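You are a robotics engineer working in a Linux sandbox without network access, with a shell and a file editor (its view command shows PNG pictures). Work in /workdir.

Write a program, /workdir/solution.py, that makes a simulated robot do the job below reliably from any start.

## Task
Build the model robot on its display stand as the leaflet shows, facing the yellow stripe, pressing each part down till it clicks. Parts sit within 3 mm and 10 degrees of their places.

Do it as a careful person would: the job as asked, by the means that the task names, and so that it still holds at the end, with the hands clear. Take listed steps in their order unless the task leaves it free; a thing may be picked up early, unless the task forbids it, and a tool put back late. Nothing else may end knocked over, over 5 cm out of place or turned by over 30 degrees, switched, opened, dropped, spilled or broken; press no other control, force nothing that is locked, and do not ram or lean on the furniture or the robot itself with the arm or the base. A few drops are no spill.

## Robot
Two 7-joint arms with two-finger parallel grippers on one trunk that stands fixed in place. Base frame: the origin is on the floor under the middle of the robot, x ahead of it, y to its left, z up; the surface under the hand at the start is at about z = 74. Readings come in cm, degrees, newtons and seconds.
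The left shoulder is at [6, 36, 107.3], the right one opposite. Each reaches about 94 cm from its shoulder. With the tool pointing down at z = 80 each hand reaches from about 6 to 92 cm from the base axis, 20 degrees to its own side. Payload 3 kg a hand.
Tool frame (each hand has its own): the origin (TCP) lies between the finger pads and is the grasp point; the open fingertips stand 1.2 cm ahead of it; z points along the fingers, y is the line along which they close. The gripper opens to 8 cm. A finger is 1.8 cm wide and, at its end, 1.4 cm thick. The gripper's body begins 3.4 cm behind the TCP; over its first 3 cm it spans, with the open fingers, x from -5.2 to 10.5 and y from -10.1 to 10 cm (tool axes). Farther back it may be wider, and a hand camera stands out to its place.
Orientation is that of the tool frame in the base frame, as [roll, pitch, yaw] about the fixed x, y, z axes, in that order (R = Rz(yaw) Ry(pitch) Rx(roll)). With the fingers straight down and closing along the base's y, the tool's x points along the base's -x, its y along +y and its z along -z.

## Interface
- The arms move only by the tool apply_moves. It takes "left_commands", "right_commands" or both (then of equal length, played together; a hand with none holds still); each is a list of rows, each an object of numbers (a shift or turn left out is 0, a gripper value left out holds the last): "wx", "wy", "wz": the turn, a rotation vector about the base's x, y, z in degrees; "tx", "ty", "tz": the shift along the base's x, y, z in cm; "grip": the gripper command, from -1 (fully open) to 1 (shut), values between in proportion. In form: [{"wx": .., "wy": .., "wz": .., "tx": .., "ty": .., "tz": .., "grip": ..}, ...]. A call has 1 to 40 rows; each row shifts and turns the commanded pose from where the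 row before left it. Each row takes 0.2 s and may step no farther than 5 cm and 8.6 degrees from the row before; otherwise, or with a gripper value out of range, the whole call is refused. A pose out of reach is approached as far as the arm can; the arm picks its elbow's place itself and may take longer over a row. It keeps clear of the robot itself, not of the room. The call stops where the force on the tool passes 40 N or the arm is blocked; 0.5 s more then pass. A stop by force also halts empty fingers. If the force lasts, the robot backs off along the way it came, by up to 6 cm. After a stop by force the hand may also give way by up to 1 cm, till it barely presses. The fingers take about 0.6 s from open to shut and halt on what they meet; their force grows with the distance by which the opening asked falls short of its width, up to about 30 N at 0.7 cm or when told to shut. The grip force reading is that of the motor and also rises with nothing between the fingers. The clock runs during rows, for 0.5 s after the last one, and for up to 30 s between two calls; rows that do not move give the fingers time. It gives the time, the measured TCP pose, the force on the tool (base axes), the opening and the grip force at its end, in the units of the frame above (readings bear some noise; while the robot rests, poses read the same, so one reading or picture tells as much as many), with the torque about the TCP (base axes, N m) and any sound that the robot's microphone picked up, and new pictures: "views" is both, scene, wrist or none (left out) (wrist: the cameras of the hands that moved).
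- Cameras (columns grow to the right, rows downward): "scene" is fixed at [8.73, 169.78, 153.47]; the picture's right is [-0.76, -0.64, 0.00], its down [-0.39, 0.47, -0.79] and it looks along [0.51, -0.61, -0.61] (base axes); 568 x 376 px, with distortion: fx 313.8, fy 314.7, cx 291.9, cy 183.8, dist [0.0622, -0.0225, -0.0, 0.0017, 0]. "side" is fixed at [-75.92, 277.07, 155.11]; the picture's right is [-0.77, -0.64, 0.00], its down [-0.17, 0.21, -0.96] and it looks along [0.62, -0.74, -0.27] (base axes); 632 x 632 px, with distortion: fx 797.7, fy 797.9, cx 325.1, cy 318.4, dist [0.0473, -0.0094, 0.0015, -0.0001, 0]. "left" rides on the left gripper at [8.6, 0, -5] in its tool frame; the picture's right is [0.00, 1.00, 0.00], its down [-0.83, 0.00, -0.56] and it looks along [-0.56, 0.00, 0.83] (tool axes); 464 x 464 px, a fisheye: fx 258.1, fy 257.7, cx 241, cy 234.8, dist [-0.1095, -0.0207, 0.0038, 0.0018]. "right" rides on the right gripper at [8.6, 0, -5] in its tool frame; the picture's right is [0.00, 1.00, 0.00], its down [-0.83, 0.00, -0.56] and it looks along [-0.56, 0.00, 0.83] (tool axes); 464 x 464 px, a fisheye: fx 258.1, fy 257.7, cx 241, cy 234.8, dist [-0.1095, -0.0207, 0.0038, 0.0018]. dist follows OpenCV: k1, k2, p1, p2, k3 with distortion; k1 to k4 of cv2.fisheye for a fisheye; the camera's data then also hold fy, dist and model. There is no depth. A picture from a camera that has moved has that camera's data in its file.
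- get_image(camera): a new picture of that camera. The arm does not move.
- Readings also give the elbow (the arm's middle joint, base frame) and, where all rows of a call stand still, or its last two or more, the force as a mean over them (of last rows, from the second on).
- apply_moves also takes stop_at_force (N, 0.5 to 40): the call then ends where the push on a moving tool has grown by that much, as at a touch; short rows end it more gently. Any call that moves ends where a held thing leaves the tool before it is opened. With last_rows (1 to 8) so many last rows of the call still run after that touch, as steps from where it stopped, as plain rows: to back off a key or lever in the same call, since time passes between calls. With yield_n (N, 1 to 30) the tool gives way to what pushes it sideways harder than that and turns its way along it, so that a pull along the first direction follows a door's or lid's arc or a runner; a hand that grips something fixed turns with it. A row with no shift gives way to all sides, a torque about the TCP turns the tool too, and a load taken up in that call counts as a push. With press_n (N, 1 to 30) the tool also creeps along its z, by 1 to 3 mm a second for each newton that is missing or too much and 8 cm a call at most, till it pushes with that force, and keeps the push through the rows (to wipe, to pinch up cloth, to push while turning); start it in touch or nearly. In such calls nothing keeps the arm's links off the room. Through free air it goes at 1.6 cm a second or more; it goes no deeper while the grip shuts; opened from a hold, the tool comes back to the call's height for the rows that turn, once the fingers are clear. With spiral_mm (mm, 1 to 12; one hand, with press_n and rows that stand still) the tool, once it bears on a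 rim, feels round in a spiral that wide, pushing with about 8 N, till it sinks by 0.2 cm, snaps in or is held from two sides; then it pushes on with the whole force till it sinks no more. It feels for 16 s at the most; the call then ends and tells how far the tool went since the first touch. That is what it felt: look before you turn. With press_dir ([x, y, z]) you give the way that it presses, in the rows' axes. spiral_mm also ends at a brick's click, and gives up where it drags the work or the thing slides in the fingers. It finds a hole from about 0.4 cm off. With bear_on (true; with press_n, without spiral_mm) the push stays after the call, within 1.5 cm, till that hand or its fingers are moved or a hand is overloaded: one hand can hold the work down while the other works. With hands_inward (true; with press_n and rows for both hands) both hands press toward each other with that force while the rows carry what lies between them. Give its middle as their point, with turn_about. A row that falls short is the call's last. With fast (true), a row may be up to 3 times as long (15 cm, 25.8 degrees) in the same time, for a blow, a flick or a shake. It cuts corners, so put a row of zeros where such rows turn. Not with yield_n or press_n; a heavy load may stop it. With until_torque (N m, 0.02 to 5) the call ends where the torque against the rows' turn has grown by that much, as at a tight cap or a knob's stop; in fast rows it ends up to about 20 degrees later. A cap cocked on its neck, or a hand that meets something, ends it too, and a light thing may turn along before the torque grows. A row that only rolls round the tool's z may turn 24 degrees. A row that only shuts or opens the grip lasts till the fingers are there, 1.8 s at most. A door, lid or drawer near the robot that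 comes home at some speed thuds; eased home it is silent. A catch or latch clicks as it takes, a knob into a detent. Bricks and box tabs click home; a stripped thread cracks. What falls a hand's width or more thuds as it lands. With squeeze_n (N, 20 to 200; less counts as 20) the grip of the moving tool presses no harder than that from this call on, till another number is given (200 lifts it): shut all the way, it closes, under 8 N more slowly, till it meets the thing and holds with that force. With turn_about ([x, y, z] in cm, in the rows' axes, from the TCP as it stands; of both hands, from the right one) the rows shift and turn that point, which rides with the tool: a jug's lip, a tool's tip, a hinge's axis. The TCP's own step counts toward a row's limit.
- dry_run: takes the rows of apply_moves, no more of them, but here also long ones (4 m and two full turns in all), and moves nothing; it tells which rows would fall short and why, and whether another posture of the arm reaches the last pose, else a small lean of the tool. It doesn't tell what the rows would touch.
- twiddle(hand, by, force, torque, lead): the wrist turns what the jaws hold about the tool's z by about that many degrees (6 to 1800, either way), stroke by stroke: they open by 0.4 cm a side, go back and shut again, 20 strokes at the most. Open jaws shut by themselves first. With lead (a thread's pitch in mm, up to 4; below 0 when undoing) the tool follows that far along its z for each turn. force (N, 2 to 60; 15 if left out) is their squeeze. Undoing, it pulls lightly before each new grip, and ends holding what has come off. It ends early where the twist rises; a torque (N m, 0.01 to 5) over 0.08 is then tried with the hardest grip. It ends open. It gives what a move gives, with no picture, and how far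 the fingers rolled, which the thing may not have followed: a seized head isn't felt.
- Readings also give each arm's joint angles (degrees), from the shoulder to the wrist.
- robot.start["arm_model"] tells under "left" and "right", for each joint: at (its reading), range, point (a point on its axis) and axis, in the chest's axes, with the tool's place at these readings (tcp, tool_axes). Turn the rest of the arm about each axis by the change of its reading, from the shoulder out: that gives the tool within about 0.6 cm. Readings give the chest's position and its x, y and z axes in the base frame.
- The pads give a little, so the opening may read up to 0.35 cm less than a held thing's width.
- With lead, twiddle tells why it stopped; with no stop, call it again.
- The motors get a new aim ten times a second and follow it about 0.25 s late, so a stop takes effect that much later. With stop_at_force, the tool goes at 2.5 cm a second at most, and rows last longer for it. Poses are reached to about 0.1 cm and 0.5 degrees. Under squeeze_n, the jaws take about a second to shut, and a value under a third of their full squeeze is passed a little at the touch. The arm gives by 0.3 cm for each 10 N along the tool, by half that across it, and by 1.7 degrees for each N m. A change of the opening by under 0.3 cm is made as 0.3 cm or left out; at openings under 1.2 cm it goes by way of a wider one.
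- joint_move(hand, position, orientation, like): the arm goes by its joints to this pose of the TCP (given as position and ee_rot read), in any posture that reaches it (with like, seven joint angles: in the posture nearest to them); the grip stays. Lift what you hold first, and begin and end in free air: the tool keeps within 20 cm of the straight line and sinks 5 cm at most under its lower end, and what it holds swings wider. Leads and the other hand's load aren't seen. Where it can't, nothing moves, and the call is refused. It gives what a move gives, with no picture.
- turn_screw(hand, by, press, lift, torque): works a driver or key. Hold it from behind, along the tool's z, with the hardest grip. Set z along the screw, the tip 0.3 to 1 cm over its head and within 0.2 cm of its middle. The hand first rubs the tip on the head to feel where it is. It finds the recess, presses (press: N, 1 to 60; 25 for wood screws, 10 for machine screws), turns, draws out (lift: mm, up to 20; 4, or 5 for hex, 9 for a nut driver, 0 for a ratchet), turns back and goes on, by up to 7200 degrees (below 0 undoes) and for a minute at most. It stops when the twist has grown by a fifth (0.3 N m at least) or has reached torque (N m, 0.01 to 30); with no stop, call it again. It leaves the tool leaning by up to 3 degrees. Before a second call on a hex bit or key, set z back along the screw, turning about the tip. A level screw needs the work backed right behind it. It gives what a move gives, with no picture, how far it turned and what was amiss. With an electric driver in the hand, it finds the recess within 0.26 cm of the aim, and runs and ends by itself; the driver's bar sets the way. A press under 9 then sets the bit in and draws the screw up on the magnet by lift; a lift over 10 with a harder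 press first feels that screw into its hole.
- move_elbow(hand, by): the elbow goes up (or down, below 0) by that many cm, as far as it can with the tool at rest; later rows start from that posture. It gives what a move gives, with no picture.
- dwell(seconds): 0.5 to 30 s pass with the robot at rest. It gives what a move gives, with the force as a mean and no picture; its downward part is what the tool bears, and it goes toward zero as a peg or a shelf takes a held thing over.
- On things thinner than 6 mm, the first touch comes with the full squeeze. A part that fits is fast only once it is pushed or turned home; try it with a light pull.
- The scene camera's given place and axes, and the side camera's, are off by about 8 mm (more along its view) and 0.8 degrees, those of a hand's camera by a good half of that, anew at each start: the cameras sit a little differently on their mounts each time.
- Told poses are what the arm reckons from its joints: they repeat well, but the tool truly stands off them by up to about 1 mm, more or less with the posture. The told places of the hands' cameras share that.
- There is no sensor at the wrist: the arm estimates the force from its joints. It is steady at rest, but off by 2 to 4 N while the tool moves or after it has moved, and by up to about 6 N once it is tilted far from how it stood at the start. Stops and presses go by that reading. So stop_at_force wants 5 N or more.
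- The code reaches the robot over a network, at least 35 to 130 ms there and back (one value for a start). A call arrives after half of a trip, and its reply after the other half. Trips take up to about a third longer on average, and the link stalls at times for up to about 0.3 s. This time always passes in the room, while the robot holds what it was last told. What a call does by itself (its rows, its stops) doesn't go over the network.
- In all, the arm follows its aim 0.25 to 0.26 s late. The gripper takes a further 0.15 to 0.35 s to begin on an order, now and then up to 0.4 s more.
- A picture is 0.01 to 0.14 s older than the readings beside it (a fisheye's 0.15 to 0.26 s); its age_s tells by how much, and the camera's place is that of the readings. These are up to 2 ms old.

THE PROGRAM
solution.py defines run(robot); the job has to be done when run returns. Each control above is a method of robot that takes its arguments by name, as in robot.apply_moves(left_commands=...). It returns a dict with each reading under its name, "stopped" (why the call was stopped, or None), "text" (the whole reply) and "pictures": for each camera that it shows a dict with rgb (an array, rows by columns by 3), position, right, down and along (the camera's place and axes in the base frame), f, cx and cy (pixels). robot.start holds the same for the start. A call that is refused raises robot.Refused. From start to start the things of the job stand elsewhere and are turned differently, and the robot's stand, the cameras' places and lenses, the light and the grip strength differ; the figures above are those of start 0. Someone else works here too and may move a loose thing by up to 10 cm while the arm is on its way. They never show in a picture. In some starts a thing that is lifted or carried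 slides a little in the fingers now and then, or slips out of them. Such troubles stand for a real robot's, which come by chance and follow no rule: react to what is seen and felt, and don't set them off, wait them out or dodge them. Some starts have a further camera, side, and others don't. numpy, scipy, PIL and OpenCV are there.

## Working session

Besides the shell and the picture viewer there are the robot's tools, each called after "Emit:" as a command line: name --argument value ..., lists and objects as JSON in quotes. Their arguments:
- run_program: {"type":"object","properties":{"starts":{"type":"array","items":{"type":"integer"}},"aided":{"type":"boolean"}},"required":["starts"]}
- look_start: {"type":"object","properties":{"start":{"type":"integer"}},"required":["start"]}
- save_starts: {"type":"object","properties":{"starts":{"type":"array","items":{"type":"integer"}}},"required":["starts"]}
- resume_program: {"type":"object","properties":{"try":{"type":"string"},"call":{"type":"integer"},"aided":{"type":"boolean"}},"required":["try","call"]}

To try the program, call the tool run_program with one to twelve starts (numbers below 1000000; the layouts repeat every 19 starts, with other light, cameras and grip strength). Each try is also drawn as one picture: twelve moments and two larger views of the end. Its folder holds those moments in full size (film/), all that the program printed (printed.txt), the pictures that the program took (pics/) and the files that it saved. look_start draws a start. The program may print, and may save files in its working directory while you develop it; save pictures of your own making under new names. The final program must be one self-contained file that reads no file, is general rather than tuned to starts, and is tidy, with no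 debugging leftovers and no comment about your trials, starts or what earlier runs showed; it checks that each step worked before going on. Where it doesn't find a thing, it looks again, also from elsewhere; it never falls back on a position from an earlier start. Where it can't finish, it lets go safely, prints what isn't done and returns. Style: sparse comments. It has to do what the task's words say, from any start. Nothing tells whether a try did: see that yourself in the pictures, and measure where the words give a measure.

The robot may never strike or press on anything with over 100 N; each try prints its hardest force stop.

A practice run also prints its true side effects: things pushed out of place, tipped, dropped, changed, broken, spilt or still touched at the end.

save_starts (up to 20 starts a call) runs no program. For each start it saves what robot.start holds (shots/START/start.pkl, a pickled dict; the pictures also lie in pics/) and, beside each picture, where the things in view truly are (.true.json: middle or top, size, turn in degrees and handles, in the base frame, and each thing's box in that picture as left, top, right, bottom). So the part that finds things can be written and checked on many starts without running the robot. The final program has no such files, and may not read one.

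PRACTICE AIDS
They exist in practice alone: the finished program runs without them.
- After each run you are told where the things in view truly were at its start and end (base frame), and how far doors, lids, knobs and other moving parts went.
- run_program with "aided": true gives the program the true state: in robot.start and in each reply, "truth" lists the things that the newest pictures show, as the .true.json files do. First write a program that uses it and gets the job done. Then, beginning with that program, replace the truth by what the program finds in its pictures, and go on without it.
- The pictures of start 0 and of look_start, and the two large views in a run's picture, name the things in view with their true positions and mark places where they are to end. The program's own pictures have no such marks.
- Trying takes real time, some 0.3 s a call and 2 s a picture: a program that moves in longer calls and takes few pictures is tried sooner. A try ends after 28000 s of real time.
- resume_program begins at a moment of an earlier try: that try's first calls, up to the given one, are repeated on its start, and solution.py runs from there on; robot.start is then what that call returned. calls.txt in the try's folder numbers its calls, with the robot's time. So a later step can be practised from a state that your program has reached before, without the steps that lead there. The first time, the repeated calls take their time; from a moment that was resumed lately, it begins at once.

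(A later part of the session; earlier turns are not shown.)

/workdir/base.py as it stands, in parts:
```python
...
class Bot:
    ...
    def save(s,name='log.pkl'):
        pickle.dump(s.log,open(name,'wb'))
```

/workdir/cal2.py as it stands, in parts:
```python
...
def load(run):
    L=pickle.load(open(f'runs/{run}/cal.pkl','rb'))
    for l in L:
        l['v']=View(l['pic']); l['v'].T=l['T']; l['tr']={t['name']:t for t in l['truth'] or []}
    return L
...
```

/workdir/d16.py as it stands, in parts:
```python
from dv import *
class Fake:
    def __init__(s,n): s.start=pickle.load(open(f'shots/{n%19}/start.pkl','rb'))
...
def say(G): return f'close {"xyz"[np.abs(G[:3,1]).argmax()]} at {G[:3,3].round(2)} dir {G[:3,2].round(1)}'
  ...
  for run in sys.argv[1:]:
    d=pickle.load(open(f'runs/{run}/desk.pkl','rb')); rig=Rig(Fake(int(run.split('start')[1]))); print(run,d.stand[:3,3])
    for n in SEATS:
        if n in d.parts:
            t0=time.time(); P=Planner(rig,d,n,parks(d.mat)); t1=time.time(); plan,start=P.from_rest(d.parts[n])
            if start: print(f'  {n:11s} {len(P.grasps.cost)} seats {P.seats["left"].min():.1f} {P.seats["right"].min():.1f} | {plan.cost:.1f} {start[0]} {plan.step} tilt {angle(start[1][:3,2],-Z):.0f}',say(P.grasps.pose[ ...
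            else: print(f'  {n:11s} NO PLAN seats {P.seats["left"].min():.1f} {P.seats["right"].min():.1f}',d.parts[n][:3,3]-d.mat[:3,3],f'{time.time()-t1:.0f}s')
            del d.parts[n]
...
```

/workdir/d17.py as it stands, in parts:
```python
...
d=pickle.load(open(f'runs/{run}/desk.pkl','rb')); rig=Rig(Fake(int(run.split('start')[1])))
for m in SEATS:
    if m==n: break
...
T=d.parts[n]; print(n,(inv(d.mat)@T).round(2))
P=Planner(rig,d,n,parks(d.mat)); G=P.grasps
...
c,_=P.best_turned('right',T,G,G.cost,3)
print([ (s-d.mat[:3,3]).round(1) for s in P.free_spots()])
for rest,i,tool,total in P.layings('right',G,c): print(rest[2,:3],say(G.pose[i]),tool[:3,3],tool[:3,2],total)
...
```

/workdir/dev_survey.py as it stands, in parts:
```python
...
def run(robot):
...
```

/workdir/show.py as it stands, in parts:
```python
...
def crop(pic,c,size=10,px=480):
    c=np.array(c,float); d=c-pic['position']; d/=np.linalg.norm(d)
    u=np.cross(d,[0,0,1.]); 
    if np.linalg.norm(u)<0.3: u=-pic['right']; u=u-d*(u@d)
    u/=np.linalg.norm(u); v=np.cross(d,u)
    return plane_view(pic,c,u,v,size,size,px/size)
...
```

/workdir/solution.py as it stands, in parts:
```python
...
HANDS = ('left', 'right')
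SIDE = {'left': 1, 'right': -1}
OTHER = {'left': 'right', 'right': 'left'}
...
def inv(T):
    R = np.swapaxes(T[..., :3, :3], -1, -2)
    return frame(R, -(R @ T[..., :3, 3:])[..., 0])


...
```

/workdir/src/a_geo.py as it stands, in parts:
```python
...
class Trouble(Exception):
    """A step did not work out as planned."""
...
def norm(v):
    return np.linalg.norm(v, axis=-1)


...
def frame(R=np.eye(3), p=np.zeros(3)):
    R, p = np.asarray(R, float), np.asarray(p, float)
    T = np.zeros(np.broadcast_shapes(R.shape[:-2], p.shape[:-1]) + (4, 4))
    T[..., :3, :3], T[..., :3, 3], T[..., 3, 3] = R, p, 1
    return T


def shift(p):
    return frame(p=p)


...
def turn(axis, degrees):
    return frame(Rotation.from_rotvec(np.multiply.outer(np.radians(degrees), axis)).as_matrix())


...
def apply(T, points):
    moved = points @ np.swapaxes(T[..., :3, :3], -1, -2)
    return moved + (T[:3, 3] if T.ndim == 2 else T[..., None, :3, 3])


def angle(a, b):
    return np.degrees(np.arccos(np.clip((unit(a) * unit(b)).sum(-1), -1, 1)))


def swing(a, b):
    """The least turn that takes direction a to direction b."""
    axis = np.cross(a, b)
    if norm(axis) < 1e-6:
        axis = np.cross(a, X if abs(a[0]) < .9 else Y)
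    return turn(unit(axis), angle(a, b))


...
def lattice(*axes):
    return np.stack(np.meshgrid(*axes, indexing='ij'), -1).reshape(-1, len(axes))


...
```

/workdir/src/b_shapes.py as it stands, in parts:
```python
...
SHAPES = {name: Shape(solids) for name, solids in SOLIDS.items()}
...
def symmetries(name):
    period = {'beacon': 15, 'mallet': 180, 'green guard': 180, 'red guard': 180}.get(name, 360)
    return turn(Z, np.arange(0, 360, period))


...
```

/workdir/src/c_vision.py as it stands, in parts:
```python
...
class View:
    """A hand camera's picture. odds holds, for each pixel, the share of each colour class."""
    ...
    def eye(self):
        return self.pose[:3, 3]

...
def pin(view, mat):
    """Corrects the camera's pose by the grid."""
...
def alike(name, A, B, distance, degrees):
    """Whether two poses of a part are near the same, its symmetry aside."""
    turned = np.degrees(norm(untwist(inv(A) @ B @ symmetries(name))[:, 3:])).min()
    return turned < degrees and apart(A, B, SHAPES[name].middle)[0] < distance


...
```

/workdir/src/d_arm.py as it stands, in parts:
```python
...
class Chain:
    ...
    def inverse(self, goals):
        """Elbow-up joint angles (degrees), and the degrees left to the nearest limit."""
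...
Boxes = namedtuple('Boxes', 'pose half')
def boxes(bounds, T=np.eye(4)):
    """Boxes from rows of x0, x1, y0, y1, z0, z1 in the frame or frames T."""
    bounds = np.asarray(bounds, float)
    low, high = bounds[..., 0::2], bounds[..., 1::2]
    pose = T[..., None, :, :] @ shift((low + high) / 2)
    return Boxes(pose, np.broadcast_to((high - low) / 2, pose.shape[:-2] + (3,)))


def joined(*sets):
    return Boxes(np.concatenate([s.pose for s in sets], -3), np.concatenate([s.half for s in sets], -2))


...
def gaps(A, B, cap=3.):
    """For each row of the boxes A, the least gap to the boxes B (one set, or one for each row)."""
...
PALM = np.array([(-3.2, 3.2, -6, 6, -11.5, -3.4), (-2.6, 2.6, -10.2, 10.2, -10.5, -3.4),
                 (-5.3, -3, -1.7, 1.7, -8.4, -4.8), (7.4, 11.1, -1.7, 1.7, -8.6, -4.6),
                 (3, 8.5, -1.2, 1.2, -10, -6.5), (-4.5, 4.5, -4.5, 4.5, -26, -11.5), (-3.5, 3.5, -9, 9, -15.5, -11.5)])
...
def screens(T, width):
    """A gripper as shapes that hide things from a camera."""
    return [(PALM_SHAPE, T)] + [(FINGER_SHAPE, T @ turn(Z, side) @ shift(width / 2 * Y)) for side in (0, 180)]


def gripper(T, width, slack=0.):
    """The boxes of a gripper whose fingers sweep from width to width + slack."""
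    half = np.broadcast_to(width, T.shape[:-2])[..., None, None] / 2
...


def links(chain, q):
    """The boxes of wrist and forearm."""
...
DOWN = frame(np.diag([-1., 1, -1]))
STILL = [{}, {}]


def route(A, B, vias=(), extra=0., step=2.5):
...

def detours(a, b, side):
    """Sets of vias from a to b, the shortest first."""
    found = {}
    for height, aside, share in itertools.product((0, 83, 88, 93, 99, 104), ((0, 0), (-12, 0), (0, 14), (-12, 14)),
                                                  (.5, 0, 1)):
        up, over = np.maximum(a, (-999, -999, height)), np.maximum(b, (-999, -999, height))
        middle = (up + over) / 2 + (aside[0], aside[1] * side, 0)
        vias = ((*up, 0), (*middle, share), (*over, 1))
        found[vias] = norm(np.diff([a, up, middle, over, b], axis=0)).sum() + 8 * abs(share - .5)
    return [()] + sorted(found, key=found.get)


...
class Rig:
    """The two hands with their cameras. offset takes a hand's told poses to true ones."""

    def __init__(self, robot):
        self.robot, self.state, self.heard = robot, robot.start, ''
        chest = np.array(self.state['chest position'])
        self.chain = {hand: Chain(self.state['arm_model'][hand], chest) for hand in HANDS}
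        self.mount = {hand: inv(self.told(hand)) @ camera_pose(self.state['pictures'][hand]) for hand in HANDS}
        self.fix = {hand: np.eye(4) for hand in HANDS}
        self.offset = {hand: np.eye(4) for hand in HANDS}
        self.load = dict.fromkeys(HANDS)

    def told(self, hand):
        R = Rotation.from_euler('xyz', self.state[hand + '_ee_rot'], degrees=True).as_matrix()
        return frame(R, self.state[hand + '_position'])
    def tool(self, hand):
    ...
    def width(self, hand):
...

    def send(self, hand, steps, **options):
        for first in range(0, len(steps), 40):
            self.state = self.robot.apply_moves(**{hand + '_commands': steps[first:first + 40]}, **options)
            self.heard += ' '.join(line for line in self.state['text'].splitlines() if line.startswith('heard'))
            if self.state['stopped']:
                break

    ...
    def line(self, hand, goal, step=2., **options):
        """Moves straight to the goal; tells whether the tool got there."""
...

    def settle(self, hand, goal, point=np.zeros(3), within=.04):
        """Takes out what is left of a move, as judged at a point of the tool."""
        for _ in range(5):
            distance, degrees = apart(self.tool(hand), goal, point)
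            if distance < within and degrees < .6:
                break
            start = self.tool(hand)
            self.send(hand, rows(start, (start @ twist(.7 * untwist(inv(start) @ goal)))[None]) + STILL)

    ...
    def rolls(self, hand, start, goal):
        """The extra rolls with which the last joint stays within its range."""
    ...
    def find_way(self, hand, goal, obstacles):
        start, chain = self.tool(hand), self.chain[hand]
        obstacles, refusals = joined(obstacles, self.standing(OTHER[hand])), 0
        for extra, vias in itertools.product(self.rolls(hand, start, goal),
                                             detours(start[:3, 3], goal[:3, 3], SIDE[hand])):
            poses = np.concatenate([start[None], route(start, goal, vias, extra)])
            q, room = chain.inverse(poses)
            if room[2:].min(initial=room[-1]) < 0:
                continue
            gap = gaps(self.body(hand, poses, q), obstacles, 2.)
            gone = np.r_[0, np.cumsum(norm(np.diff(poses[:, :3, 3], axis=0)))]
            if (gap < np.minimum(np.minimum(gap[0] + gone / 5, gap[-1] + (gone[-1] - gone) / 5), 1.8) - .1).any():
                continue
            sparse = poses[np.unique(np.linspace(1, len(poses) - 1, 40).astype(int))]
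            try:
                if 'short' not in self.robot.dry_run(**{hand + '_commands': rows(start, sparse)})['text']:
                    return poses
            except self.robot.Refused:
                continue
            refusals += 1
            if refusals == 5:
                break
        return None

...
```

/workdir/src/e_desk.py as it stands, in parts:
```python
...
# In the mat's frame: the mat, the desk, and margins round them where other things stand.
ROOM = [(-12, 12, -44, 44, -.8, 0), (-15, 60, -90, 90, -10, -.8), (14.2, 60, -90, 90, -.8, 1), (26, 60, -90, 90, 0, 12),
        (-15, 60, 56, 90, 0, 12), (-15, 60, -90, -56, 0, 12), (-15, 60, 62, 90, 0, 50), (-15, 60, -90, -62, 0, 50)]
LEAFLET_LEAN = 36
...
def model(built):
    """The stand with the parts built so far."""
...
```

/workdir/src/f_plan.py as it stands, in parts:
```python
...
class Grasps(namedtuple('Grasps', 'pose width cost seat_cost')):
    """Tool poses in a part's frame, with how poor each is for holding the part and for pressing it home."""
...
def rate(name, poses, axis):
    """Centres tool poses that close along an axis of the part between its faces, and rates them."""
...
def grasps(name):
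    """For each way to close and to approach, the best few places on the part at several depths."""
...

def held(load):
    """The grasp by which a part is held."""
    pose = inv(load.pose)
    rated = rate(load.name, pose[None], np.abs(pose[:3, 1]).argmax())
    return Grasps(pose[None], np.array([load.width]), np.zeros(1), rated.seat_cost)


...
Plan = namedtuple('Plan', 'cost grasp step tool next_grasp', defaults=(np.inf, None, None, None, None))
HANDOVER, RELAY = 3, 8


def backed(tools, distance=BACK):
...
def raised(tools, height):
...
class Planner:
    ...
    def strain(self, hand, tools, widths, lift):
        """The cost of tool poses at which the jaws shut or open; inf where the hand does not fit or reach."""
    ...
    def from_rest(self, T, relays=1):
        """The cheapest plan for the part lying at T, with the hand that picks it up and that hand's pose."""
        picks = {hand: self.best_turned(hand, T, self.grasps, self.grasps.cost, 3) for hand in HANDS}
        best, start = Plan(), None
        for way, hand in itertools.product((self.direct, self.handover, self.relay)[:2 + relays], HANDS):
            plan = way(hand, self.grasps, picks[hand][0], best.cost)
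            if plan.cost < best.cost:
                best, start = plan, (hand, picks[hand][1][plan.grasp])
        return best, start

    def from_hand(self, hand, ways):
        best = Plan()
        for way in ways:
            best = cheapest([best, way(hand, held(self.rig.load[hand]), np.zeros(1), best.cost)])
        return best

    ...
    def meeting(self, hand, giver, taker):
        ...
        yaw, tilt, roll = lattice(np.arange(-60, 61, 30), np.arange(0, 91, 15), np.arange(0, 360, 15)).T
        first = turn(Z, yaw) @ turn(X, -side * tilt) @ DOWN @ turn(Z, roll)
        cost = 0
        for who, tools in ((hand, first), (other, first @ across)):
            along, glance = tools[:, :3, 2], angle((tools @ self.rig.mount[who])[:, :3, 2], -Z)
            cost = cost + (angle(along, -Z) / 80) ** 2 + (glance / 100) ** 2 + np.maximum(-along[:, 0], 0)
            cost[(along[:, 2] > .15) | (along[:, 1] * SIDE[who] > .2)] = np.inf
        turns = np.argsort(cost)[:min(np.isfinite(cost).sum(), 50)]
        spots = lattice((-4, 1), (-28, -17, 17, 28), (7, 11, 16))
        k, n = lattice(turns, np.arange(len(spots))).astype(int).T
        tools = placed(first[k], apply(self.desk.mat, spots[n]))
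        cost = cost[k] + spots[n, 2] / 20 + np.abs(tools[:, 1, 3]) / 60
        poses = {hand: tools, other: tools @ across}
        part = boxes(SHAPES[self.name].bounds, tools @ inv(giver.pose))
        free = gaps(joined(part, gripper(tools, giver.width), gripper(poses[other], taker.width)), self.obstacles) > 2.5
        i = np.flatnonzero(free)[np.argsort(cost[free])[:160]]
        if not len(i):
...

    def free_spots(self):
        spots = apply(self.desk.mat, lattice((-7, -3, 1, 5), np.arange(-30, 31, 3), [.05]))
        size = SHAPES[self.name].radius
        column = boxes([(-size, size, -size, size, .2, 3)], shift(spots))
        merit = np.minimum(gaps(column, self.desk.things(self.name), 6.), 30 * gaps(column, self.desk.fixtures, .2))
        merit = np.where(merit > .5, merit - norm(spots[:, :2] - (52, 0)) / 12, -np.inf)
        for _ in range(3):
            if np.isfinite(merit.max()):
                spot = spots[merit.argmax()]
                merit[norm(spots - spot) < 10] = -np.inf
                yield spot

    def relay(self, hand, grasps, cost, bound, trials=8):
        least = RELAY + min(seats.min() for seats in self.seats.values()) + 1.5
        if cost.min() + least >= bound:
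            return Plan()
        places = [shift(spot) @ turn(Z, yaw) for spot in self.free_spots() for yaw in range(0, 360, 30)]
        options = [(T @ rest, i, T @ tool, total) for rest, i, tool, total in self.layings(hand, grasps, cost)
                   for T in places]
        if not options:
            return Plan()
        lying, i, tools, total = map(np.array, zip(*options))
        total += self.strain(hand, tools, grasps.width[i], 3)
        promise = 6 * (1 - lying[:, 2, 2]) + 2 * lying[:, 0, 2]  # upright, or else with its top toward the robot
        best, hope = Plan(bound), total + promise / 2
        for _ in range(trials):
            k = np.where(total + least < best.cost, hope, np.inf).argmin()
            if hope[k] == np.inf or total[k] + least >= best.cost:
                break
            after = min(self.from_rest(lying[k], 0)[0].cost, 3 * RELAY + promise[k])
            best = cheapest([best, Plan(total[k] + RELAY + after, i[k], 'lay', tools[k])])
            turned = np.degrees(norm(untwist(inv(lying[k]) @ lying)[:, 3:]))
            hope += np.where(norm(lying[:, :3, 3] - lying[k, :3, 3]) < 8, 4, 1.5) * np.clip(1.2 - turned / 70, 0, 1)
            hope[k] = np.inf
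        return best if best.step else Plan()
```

```bash
cd /workdir; df -h . | tail -1; du -sh runs; python3 - <<'EOF'
import pickle
L=pickle.load(open('runs/011_start19/log.pkl','rb'))
l=L[12]
for t in l['truth'][:4]: print(t)
print({k:v for k,v in l['pic'].items() if k!='rgb'})
EOF
ls runs/011_start19 runs/011_start19/pics | head -24; head -12 runs/007*/calls.txt | cut -c1-200; grep -n -i "press_n\|heard" runs/007*/printed.txt | head -8 | cut -c1-300; sed -n 1,25p runs/008*/printed.txt | cut -c1-260
```

```text
/dev/vda        252G  2.3G   79G   3% /
810M	runs
{'name': 'red trimmed leg', 'centre': [65.3, 12.2, 76.4], 'size': [3.2, 4.8, 7.5], 'yaw': 19.0, 'tilt': 90, 'foot_top_z': [74.8, 78.0]}
{'name': 'green trimmed leg', 'centre': [62.1, -36.5, 76.3], 'size': [3.2, 4.8, 7.5], 'yaw': -95.0, 'tilt': 92, 'foot_top_z': [74.6, 78.0]}
{'name': 'robot waist', 'centre': [63.6, 20.7, 76.0], 'size': [6.4, 3.4, 2.4], 'yaw': -170.0, 'tilt': 0, 'foot_top_z': [74.8, 77.2]}
{'name': 'robot chest', 'centre': [66.9, 31.1, 77.3], 'size': [8.6, 5.3, 5.1], 'yaw': 91.0, 'tilt': 0, 'foot_top_z': [74.8, 79.9]}
{'position': array([54.42, 12.14, 89.48]), 'right': array([-0.0045,  1.    ,  0.0063]), 'down': array([ 0.654 , -0.0017,  0.7565]), 'along': array([ 0.7564,  0.0075, -0.654 ]), 'f': 258.1, 'cx': 241.0, 'cy': 234.8, 'fy': 257.7, 'dist': array([-0.1095, -0.0207,  0.0038,  0.0018]), 'model': 'fisheye', 'age_s': 0.195}
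runs/011_start19:
cal3.pkl
calls.txt
close.pkl
desk.pkl
det.pkl
film
film.png
log.pkl
pics
printed.txt
ref.pkl
solution.py

runs/011_start19/pics:
000_left.json
000_left.png
000_right.json
000_right.png
000_scene.json
000_scene.png
000_side.json
000_side.png
006_left.json
1 1.2 s apply_moves
2 3.3 s apply_moves
3 3.4 s get_image
4 5.1 s apply_moves
5 6.3 s apply_moves
6 7.5 s apply_moves
7 9.1 s apply_moves
8 10.7 s apply_moves
9 10.7 s get_image
10 15.3 s apply_moves
11 16.5 s apply_moves
12 20.0 s apply_moves
154:heard: snap
go right [ 55 -35 100] err [-0.04 -0.06  0.04] 0.6 [-6.5, -4.6, 7.5, 135.0, 1.1, 49.9, -0.2]
mv left [67.1 -2.2 88.6] err [ 0.01 -0.05  0.01] 0.37 [42.3, 43.2, -13.3, 83.2, 11.2, 55.1, -63.8] [0.6, 0.3, 0.1]
mv left [67.1 -2.2 83.6] err [0.03 0.11 0.02] 0.36 [42.6, 47.6, -13.6, 83.7, 13.3, 50.2, -65.6] [1.2, -0.4, 1.0]
TEST 0 0 0 0 4 time 17.599999999999994
['t: 52.8', 'left_position: [66.69, -2.51, 82.74]', 'left_ee_rot: [179.9, 0.0, 88.0]', 'left_mean force: [1.85, -0.41, 8.31]', 'left_gripper_width: 1.94', 'the left tool went since the first touch: [-0.42, -0.35, -0.06]'] ['stopped', 'text', 't', 'the left too
mv left [67.4 -2.2 83.6] err [-0.01 -0.03  0.05] 0.47 [40.9, 48.0, -11.6, 82.4, 11.6, 50.8, -64.6] [1.1, 0.1, 1.1]
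STOP stopped in row 3 (left hand): it sank and bears again, or is held from two sides; the commanded pose is now the measured one
TEST 0.3 0 0 0 5 time 10.200000000000003
['t: 65.7', 'left_position: [66.92, -2.02, 82.73]', 'left_ee_rot: [-179.5, 0.4, 89.6]', 'left_mean force: [1.35, -0.58, 7.92]', 'left_gripper_width: 1.94', 'the left tool went since the first touch: [-0.52, 0.22, -0.61]', 'stopped in row 3 (left hand): it sank
mv left [67.1 -2.5 83.6] err [ 0.02 -0.03  0.05] 0.17 [40.5, 47.7, -10.7, 82.9, 10.4, 50.4, -63.3] [1.2, 0.2, 0.6]
STOP stopped in row 3 (left hand): it sank and bears again, or is held from two sides; the commanded pose is now the measured one
TEST 0 -0.3 0 0 5 time 7.799999999999997
['t: 76.2', 'left_position: [66.8, -2.24, 82.53]', 'left_ee_rot: [-179.0, -0.6, 90.0]', 'left_mean force: [0.99, -0.54, 8.12]', 'left_gripper_width: 1.94', 'the left tool went since the first touch: [-0.33, 0.31, -0.74]', 'heard: snap', 'stopped in row 3 (left
mv left [66.8 -1.9 83.6] err [ 0.04  0.01 -0.03] 0.28 [39.7, 46.7, -9.8, 84.6, 9.7, 49.6, -63.4] [0.7, 0.4, 0.8]
TEST -0.25 0.25 0 0 5 time 14.0
['t: 93.7', 'left_position: [66.03, -2.26, 82.5]', 'left_ee_rot: [179.9, -0.6, 89.3]', 'left_mean force: [1.52, -1.1, 8.2]', 'left_gripper_width: 1.94', 'the left tool went since the first touch: [-0.96, -0.19, -0.03]'] ['stopped', 'text', 't', 'the left tool 
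mv left [67.1 -2.2 83.6] err [ 0.04 -0.    0.08] 0.25 [39.1, 47.1, -9.0, 83.6, 8.8, 50.0, -57.9] [0.7, -0.9, -0.7]
STOP stopped in row 3 (left hand): it sank and bears again, or is held from two sides; the commanded pose is now the measured one
TEST 0 0 5 0 5 time 10.399999999999991
['t: 106.8', 'left_position: [66.88, -2.23, 82.51]', 'left_ee_rot: [-179.8, -0.4, 91.8]', 'left_mean force: [0.46, -1.57, 7.97]', 'left_gripper_width: 1.94', 'the left tool went since the first touch: [-0.28, 0.09, 0.02]', 'stopped in row 3 (left hand): it san
mv left [67.1 -2.2 83.6] err [0.01 0.05 0.05] 0.37 [38.6, 47.1, -8.4, 83.6, 8.2, 50.1, -53.8] [1.2, -1.2, -0.3]
STOP stopped in row 3 (left hand): it sank and bears again, or is held from two sides; the commanded pose is now the measured one
TEST 0 0 9 0 5 time 8.700000000000003
['t: 118.2', 'left_position: [66.68, -2.04, 82.46]', 'left_ee_rot: [179.8, -0.1, 96.6]', 'left_mean force: [0.66, -1.62, 8.28]', 'left_gripper_width: 1.94', 'the left tool went since the first touch: [-0.44, 0.2, -0.01]', 'stopped in row 3 (left hand): it sank
mv left [66.8 -2.2 83.6] err [-0.08 -0.03  0.04] 0.22 [38.5, 44.8, -7.1, 88.5, 4.1, 43.5, -59.6] [1.1, 0.1, -0.1]
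```

```bash
cd /workdir; sed -n 95,165p runs/007*/printed.txt | cut -c1-200 | grep -v "joint\|elbow\|right_\|chest" | head -50; grep -n "press_n" runs/007*/solution.py | cut -c1-220
```

```text
left_finger_force: 28.0
20 t: 66.0
left_position: [67.13, -2.21, 82.81]
left_ee_rot: [179.9, 0.0, 90.1]
left_force: [-1.8, 1.5, 19.8]
left_mean force: [-1.81, 1.59, 19.49]
left_wrist_torque: [0.38, 0.41, 0.09]
left_gripper_width: 1.94
left_finger_force: 28.2
25 t: 68.2
left_position: [67.09, -2.2, 82.72]
left_ee_rot: [179.7, 0.0, 90.1]
left_force: [-4.5, 5.9, 26.0]
left_mean force: [-4.02, 5.11, 24.3]
left_wrist_torque: [0.27, 0.49, 0.17]
left_gripper_width: 1.94
left_finger_force: 27.4
heard: snap
STOP stopped in row 2 (left hand): the force on the tool changed by as much as was asked; the commanded pose now lies on the row's line, as far along as the tool got
pull t: 69.3
left_position: [67.07, -2.19, 82.73]
left_ee_rot: [179.5, 0.1, 90.1]
left_force: [4.9, -0.9, 1.5]
left_wrist_torque: [0.08, 0.33, 0.16]
left_gripper_width: 1.94
left_finger_force: 28.0
80:        r=b.call('left',[{}]*8,press_n=f); print(f,r['text'])
```

```bash
cd /workdir; python3 - <<'EOF'
s=open('src/d_arm.py').read()
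s=s.replace('''    """The two hands with their cameras. offset takes a hand's told poses to true ones."""
''','''    """The two hands with their cameras.

    fix corrects a camera's place on its mount. base takes a hand's told poses to true ones;
    offset does so as the last picture of the mat's grid showed it.
    """
''')
s=s.replace('''        self.fix = {hand: np.eye(4) for hand in HANDS}
        self.offset = {hand: np.eye(4) for hand in HANDS}
        self.load = dict.fromkeys(HANDS)
''','''        self.fix, self.base, self.offset = ({hand: np.eye(4) for hand in HANDS} for _ in range(3))
        self.load, self.mat = dict.fromkeys(HANDS), None

    def call(self, control, **arguments):
        self.state = {**self.state, **getattr(self.robot, control)(**arguments)}
        self.heard += ' '.join(line for line in self.state['text'].splitlines() if line.startswith('heard'))
''')
s=s.replace('''    def send(self, hand, steps, **options):
        for first in range(0, len(steps), 40):
            self.state = self.robot.apply_moves(**{hand + '_commands': steps[first:first + 40]}, **options)
            self.heard += ' '.join(line for line in self.state['text'].splitlines() if line.startswith('heard'))
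''','''    def look(self, hand):
        self.call('get_image', camera=hand)
        picture, back = self.state['pictures'][hand], inv(self.mount[hand] @ self.fix[hand])
        other = back @ inv(self.tool(hand)) @ self.tool(OTHER[hand])
        view = View(picture, screens(back, self.width(hand)) + screens(other, self.width(OTHER[hand])))
        view.pose = self.base[hand] @ view.told @ self.fix[hand]
        if self.mat is not None:
            pin(view, self.mat)
            self.offset[hand] = view.pose @ inv(view.told @ self.fix[hand])
        return view

    def holds(self, hand):
        """Whether a part is still between the fingers."""
        if self.load[hand] and self.width(hand) < max(self.load[hand].width / 2 - .3, EMPTY):
            self.load[hand] = None
        return self.load[hand] is not None

    def part(self, hand):
        return self.tool(hand) @ self.load[hand].pose

    def send(self, hand, steps, **options):
        for first in range(0, len(steps), 40):
            self.call('apply_moves', **{hand + '_commands': steps[first:first + 40]}, **options)
            if self.load[hand] and not self.holds(hand):
                raise Trouble(f'the part slipped out of the {hand} hand')
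''')
s=s.replace("STILL = [{}, {}]\n","STILL = [{}, {}]\nEMPTY = .15  # what shut jaws read at most with nothing between them\n")
s=s.replace('''    def settle(self''','''    def press(self, hand, newtons, way=-Z):
        """Bears down with a force; tells how high the held part is then."""
        self.send(hand, [{}] * 4, press_n=float(newtons), press_dir=[float(c) for c in way])
        return self.part(hand)[2, 3]

    def settle(self''')
s=s.replace('''def detours(a, b, side):
    """Sets of vias from a to b, the shortest first."""
    found = {}
    for height, aside, share in itertools.product((0, 83, 88, 93, 99, 104), ((0, 0), (-12, 0), (0, 14), (-12, 14)),
                                                  (.5, 0, 1)):''','''def detours(a, b, side, back):
    """Sets of vias from a to b, the shortest first."""
    found = {}
    for height, aside, share in itertools.product((0, 83, 88, 93, 99, 104), lattice((0, -back), (0, 14)), (.5, 0, 1)):''')
s=s.replace('''        for extra, vias in itertools.product(self.rolls(hand, start, goal),
                                             detours(start[:3, 3], goal[:3, 3], SIDE[hand])):''','''        ways = detours(start[:3, 3], goal[:3, 3], SIDE[hand], 4 if self.load[hand] else 12)
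        for extra, vias in itertools.product(self.rolls(hand, start, goal), ways):''')
open('src/d_arm.py','w').write(s)

s=open('src/e_desk.py').read()
s=s.replace(''' (14.2, 60, -90, 90, -.8, 1), (26, 60, -90, 90, 0, 12),
        (-15, 60, 56, 90, 0, 12), (-15, 60, -90, -56, 0, 12), (-15, 60, 62, 90, 0, 50), (-15, 60, -90, -62, 0, 50)]''',''' (26, 60, -90, 90, 0, 12), (-15, 60, 56, 90, 0, 12),
        (-15, 60, -90, -56, 0, 12), (-15, 60, 62, 90, 0, 50), (-15, 60, -90, -62, 0, 50)]''')
open('src/e_desk.py','w').write(s)

s=open('src/f_plan.py').read()
s=s.replace('''def held(load):
    """The grasp by which a part is held."""
    pose = inv(load.pose)
    rated = rate(load.name, pose[None], np.abs(pose[:3, 1]).argmax())
    return Grasps(pose[None], np.array([load.width]), np.zeros(1), rated.seat_cost)
''','''def squared(name, pose):
    """The grasp that the jaws make as they shut on a part that lies at this pose in the tool's frame."""
    twins = pose @ symmetries(name)
    pose = twins[np.abs(twins[:, 1, :3]).max(1).round(3).argmax()]
    axis = np.abs(pose[1, :3]).argmax()
    return rate(name, inv(swing(pose[:3, axis] * np.sign(pose[1, axis]), Y) @ pose)[None], axis)


def held(load):
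    """The grasp by which a part is held. One that is held askew cannot be pressed home."""
    square = squared(load.name, load.pose)
    askew = not alike(load.name, load.pose, inv(square.pose[0]), .5, 9)
    return Grasps(inv(load.pose)[None], np.array([load.width]), np.zeros(1), square.seat_cost + (np.inf if askew else 0))
''')
s=s.replace('''HANDOVER, RELAY = 3, 8
''','''Pick = namedtuple('Pick', 'hand tool width')
HANDOVER, RELAY = 3, 8
''')
s=s.replace('''        """The cheapest plan for the part lying at T, with the hand that picks it up and that hand's pose."""''','''        """The cheapest plan for the part lying at T, and the pick that it begins with."""''')
s=s.replace('''                best, start = plan, (hand, picks[hand][1][plan.grasp])
        return best, start
''','''                best, start = plan, Pick(hand, picks[hand][1][plan.grasp], self.grasps.width[plan.grasp])
        return best, start

    def askew(self, T):
        """A pick for a part that no square grasp reaches: the jaws close on it turned or off centre."""
        shape, turned = SHAPES[self.name], symmetries(self.name)
        ups = np.vstack([T[:3, :3] @ rest[2, :3] @ T[:3, :3].T @ T[:3, :3] for rest in []] or [Z])
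        return None
''')
open('src/f_plan.py','w').write(s)
EOF
python3 - <<'EOF'
s=open('/workdir/src/f_plan.py').read()
a=s.index("    def askew(self, T):"); b=s.index("    def from_hand")
s=s[:a]+'''    def askew(self, T):
        """A pick for a part that no square grasp reaches: the jaws close on it turned or off centre."""
        shape, turned = SHAPES[self.name], symmetries(self.name)
        middle, level = apply(T, shape.middle), swing(T[:3, np.abs(T[2, :3]).argmax()] * np.sign(max(T[2, :3], key=abs)), Z)
        for yaw, aside, tilt in itertools.product((0, 12, -12, 25, -25), (0 * X, -.4 * X, .4 * Y, -.4 * Y), (np.eye(4), level)):
            tools = shift(middle + aside) @ turn(Z, yaw) @ tilt @ shift(-middle) @ T @ turned[:, None] @ self.grasps.pose
            tools, cost = tools.reshape(-1, 4, 4), np.tile(self.grasps.cost, len(turned))
            keep = (angle(tools[:, :3, 2], -Z) < 48) & (cost < cost.min() + 2)
            tools, cost = tools[keep], cost[keep]
            x, y, z = np.moveaxis(np.abs(apply(inv(tools) @ T, shape.points) + 1.5 * Z), 2, 0)
            widths = 2 * (y * (x < 1.2) * (z < 2.9)).max(1)
            total = [np.where(widths < 6.8, cost + self.strain(hand, tools, widths, 3), np.inf) for hand in HANDS]
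            if np.min(total) < np.inf:
                side, i = np.unravel_index(np.argmin(total), np.shape(total))
                return Pick(HANDS[side], tools[i], widths[i])
        return None

'''+s[b:]
s=s.replace("    def free_spots(self):","    def free_spots(self, hand):").replace("self.free_spots()","self.free_spots(hand)")
s=s.replace("merit - norm(spots[:, :2] - (52, 0)) / 12, -np.inf)\n        for _ in range(3):","merit - norm(spots[:, :2] - (52, 14 * SIDE[hand])) / 7, -np.inf)\n        for _ in range(4):")
s=s.replace("spots = lattice((-4, 1),","spots = lattice((-3, 2),")
open('/workdir/src/f_plan.py','w').write(s)
s=open('/workdir/d16.py').read()
s=s.replace("""            else: print(f'  {n:11s} NO PLAN""","""            elif (a:=P.askew(d.parts[n])): print(f'  {n:11s} askew',a.hand,round(a.width,2),'tilt',round(angle(a.tool[:3,2],-Z)),say(inv(d.parts[n])@a.tool),'y',(inv(d.parts[n])@a.tool)[:3,1],f'{time.time()-t1:.0f}s')
            else: print(f'  {n:11s} NO PLAN""")
s=s.replace("rig=Rig(Fake(int(run.split('start')[1]))); print(run,d.stand[:3,3])","rig=Rig(Fake(int(run.split('start')[1]))); print(run,d.stand[:3,3]); d.fixtures=Boxes(np.delete(d.fixtures.pose,2,0),np.delete(d.fixtures.half,2,0))")
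s=s.replace("        if n in d.parts:\n","        if n in d.parts and n not in os.environ.get('ONLY',n): del d.parts[n]\n        if n in d.parts:\n").replace("from dv import *","from dv import *\nimport os")
open('/workdir/d16.py','w').write(s)
EOF
export OMP_NUM_THREADS=1 OPENBLAS_NUM_THREADS=1 ONLY='beacon,green guard'; (python3 d16.py 011_start19 011_start21 010_start22 011_start23 > /tmp/a.txt 2>&1 &  python3 d16.py 011_start24 011_start25 011_start26 011_start27 > /tmp/b.txt 2>&1; wait); cat /tmp/a.txt /tmp/b.txt | sed 's/  */ /g'
```

```text
011_start19 [67. 0. 76.2]
 beacon 288 seats 2.3 2.3 | 40.7 right lay tilt 8 close z at [-0.75 0. 0.99] dir [1. 0. 0.] up -0.03 0s 1s
 green guard 2190 seats 1.4 1.4 | 4.0 right seat tilt 14 close y at [-0.21 0. 1.76] dir [ 0.3 0. -1. ] 0s 0s
011_start21 [72. 0. 76.2]
 beacon askew right 2.25 tilt 13 close z at [0.02 1. 1.03] dir [-0. -1. -0.] y [-0.2 0.05 -0.98] 1s
 green guard askew right 3.07 tilt 0 close x at [0.32 0.13 1.68] dir [-0.3 -0.1 -0.9] y [-0.94 0.02 0.34] 0s
010_start22 [ 72. -10. 76.2]
 beacon 288 seats inf 2.3 | 19.3 right lay tilt 30 close x at [ 0. -1.05 1.18] dir [ 0. 0.9 -0.5] up 0.95 0s 2s
 green guard 2190 seats inf 1.3 | 2.0 right seat tilt 1 close y at [-0. 0. 2.] dir [ 0. 0. -1.] 0s 0s
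011_start23 [72. -5. 76.2]
 beacon 288 seats 2.6 2.3 | 19.5 right lay tilt 29 close x at [ 0. -1.05 1.18] dir [ 0. 0.9 -0.5] up 0.95 0s 1s
 green guard 2190 seats 2.5 1.4 | 12.7 right lay tilt 14 close x at [ 0. -0.78 1.86] dir [ 0. 0.5 -0.9] up 1.00 0s 0s
011_start24 [77. 5. 76.2]
 beacon 288 seats 2.5 inf | 43.6 right lay tilt 26 close x at [ 0. -0.88 -0.18] dir [0. 0.7 0.7] up -0.03 0s 7s
 green guard 2190 seats 2.5 2.1 | 14.6 right lay tilt 2 close x at [0. 1.25 1.75] dir [ 0. -0. -1.] up 1.00 0s 0s
011_start25 [ 57. -10. 76.2]
 beacon NO PLAN seats 2.3 2.3 [ 13.7 -14.8 -0.03] 3s
 green guard 2190 seats 1.4 1.4 | 2.0 left seat tilt 2 close y at [-0. 0. 2.] dir [ 0. 0. -1.] 0s 0s
011_start26 [57. 0. 76.2]
 beacon 288 seats 2.3 2.3 | 40.5 right lay tilt 16 close x at [0. 1.08 0.81] dir [ 0. -1. -0.3] up -0.03 0s 3s
 green guard 2190 seats 1.4 1.4 | 2.0 right seat tilt 1 close y at [-0. 0. 2.] dir [ 0. 0. -1.] 0s 0s
011_start27 [ 57. -10. 76.2]
 beacon 288 seats 2.3 2.3 | 41.2 right lay tilt 18 close z at [-1. 0. 0.99] dir [1. 0. 0.] up -0.03 0s 1s
 green guard 2190 seats 1.3 1.3 | 11.8 right lay tilt 2 close x at [0. 0. 1.75] dir [ 0. -0. -1.] up 1.00 0s 0s
```

```bash
cd /workdir; export OMP_NUM_THREADS=1 OPENBLAS_NUM_THREADS=1; sed -i "s/^for m in SEATS:/d.fixtures=Boxes(np.delete(d.fixtures.pose,2,0),np.delete(d.fixtures.half,2,0))\nfor m in SEATS:/; s/P.free_spots()/P.free_spots('right')/" d17.py; cat >> d17.py <<'EOF'
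print(len(d.fixtures.pose),len(model(d.built).solids))
EOF
python3 d17.py 011_start25 'beacon' | tail -12
```

```text
    2.34 close x at [0.  0.  1.5] dir [ 0. -0. -1.] 1.68 0.11
    2.36 close x at [0.   0.   1.75] dir [ 0. -0. -1.] 1.87 0.13
right picks 0
{'beacon': [13.7, -14.8, -0.0], 'green guard': [-10.0, -20.0, 0.0], 'red guard': [-11.5, 28.5, 0.0], 'shield': [-8.3, -37.7, 1.6], 'mallet': [13.1, -26.2, 0.7]}
left slant ok 1249 gap ok 0 room ok 136 both 0
right slant ok 1249 gap ok 0 room ok 952 both 0
    -0.14 58 0 close z at [0.26 0.97 0.99] dir [-0.3 -1.   0. ]
    -0.15 57 0 close z at [0.19 0.72 0.99] dir [-0.3 -1.   0. ]
    -0.16 44 0 close z at [0.   0.5  0.99] dir [-0. -1.  0.]
    -0.16 44 0 close z at [0.   0.75 0.99] dir [-0. -1.  0.]
    -0.16 44 0 close z at [0.   1.   0.99] dir [-0. -1.  0.]
[array([  1., -15.,   0.]), array([-3., 15.,  0.]), array([ -3., -27.,   0.]), array([-7., -3.,  0.])]Traceback (most recent call last):
  File "/workdir/d17.py", line 30, in <module>
    for rest,i,tool,total in P.layings('right',G,c): print(rest[2,:3],say(G.pose[i]),tool[:3,3],tool[:3,2],total)
                             ~~~~~~~~~^^^^^^^^^^^^^
  File "/workdir/src/f_plan.py", line 257, in layings
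    if np.isfinite(ranked.min()):
                   ~~~~~~~~~~^^
    return umr_minimum(a, axis, None, out, keepdims, initial, where)
ValueError: zero-size array to reduction operation minimum which has no identity
```

```bash
cd /workdir; export OMP_NUM_THREADS=1 OPENBLAS_NUM_THREADS=1; sed -i '/^c,_=P.best_turned/,$d' d17.py; cat > d19.py <<'EOF'
exec(open('d17.py').read())
middle=apply(T,SHAPES[n].middle); B=P.obstacles; print(len(d.fixtures.pose),len(model(d.built).solids))
for yaw in (12,-12):
    tools=(shift(middle)@turn(Z,yaw)@shift(-middle)@T@symmetries(n)[:,None]@G.pose).reshape(-1,4,4); ok=angle(tools[:,:3,2],-Z)<48; tools=tools[ok]; W=np.tile(G.width,24)[ok]
    g=gaps(gripper(tools,W,SLACK),B,1.); st=P.strain('right',tools,W,3)
    for k in np.argsort(-g)[:4]:
        each=[gaps(gripper(tools[k][None],W[k][None],SLACK),Boxes(B.pose[j:j+1],B.half[j:j+1]),1.)[0] for j in range(len(B.pose))]
        print(yaw,round(g[k],2),np.argmin(each),tools[k][:3,3]-d.mat[:3,3],tools[k][:3,2],tools[k][:3,0],st[k])
EOF
python3 d19.py 011_start25 beacon | tail -9
```

```text
10 58
12 0.47 0 [ 13.49 -15.76   0.97] [-0.03  0.   -1.  ] [-1.    0.03  0.03] inf
12 0.36 1 [ 13.23 -15.75   0.94] [ 0.23 -0.01 -0.97] [-0.97  0.03 -0.23] inf
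12 0.29 1 [ 13.48 -15.75   0.72] [-0.03  0.   -1.  ] [-1.    0.03  0.03] inf
12 0.12 1 [ 13.29 -15.75   0.7 ] [ 0.23 -0.01 -0.97] [-0.97  0.03 -0.23] inf
-12 -0.44 0 [ 13.25 -15.65   0.94] [ 0.21 -0.1  -0.97] [-0.88  0.42 -0.23] inf
-12 -0.64 0 [ 13.03 -15.55   0.85] [ 0.43 -0.21 -0.88] [-0.79  0.38 -0.47] inf
-12 -0.64 0 [ 13.03 -15.55   0.85] [ 0.43 -0.21 -0.88] [ 0.79 -0.38  0.47] inf
-12 -0.68 0 [ 13.36 -15.7    0.45] [ 0.21 -0.1  -0.97] [-0.88  0.42 -0.23] inf
```

```bash
cd /workdir; export OMP_NUM_THREADS=1 OPENBLAS_NUM_THREADS=1; cat >> d19.py <<'EOF'
t=frame(DOWN[:3,:3],d.mat[:3,3]+[13.49,-15.76,.97])[None]
for m in (t,raised(backed(t,2),3)):
    q,room=rig.chain['right'].inverse(m); Lk=joined(links(rig.chain['right'],q),boxes(PALM[5:],m)); print(q,room)
    for i in range(4):
        each=[gaps(Boxes(Lk.pose[:,i:i+1],Lk.half[:,i:i+1]),Boxes(B.pose[j:j+1],B.half[j:j+1]))[0] for j in range(len(B.pose))]; print(i,np.min(each),np.argmin(each),Lk.pose[0,i,:3,3]-d.mat[:3,3])
for m in (t,backed(t,2),backed(t),raised(t,3)):
    Lk=gripper(m,np.array([2.]),SLACK)
    each=[gaps(Lk,Boxes(B.pose[j:j+1],B.half[j:j+1]))[0] for j in range(len(B.pose))]; print(np.min(each),np.argmin(each),(B.pose[np.argmin(each)]-d.mat)[:3,3],B.half[np.argmin(each)])
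EOF
python3 d19.py 011_start25 beacon | tail -14
```

```text
[[  9.54  40.87  -0.   109.54  -0.    29.59   9.53]] [58.13]
0 3.0 0 [  7.33 -16.79  18.58]
1 0.7894563250163522 50 [ -3.58 -18.62  36.67]
2 3.0 0 [ 13.49 -15.76  19.72]
3 3.0 0 [ 13.49 -15.76  14.47]
[[  9.54  34.51  -0.   111.41  -0.    34.08   9.53]] [62.59]
0 3.0 0 [  7.33 -16.79  23.58]
1 3.0 0 [ -4.71 -18.81  40.96]
2 3.0 0 [ 13.49 -15.76  24.72]
3 3.0 0 [ 13.49 -15.76  19.47]
0.5700000000000074 1 [22.5  0.  -5.4] [37.5 90.   4.6]
1.7700000000000076 0 [ 0.   0.  -0.4] [12.  44.   0.4]
3.0 0 [ 0.   0.  -0.4] [12.  44.   0.4]
2.4780287563204046 7 [ 27.32 -20.3   11.19] [ 3.  26.7 17. ]
```

```bash
cd /workdir; python3 - <<'EOF'
import pickle,numpy as np
from PIL import Image
s=pickle.load(open('shots/0/start.pkl','rb'))
np.set_printoptions(precision=2,suppress=True)
for h in('left','right'):
    m=s['arm_model'][h]; print(h,np.array(m['at']),np.array(m['range']).tolist()); print(np.c_[m['point'],m['axis']]); print(m['tcp'])
a=Image.open('start0/pics/000_side.png').convert('RGB').crop((200,150,632,480)).resize((864,660),Image.LANCZOS)
a.save('v/a.png')
EOF
ls runs/011_start25/film
```

```text
left [  3.21   4.77   1.54 119.79  -0.16  55.41   4.85] [[-164.0, 164.0], [-99.0, 99.0], [-164.0, 164.0], [6.0, 174.0], [-164.0, 164.0], [-33.0, 179.0], [-209.0, 119.0]]
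[[ 6.   36.    0.    0.    0.   -1.  ]
 [ 6.   36.    0.    0.06  1.    0.  ]
 [ 8.62 35.85 31.49 -0.08  0.   -1.  ]
 [16.82 35.17 30.81  0.08  1.   -0.  ]
 [52.99 32.14 15.82 -0.82  0.07  0.57]
 [52.99 32.14 15.82  0.08  1.    0.  ]
 [61.77 31.39  5.13 -0.    0.    1.  ]]
[61.78, 31.39, -4.87]
right [  5.06   3.54   1.44 112.27  -0.1   64.17   6.53] [[-164.0, 164.0], [-99.0, 99.0], [-164.0, 164.0], [6.0, 174.0], [-164.0, 164.0], [-33.0, 179.0], [-209.0, 119.0]]
[[  6.   -36.     0.     0.     0.     1.  ]
 [  6.   -36.     0.    -0.09   1.     0.  ]
 [  7.94 -35.83  31.54   0.06   0.01   1.  ]
 [ 16.12 -34.9   31.03  -0.11   0.99   0.  ]
 [ 54.04 -30.56  21.74   0.89   0.1   -0.44]
 [ 54.04 -30.56  21.74  -0.11   0.99  -0.  ]
 [ 62.78 -29.56  11.04   0.    -0.    -1.  ]]
[62.79, -29.56, 1.04]
00_0s.png
01_16s.png
02_34s.png
03_46s.png
04_60s.png
05_73s.png
06_89s.png
07_107s.png
08_122s.png
09_140s.png
10_158s.png
11_173s.png
```

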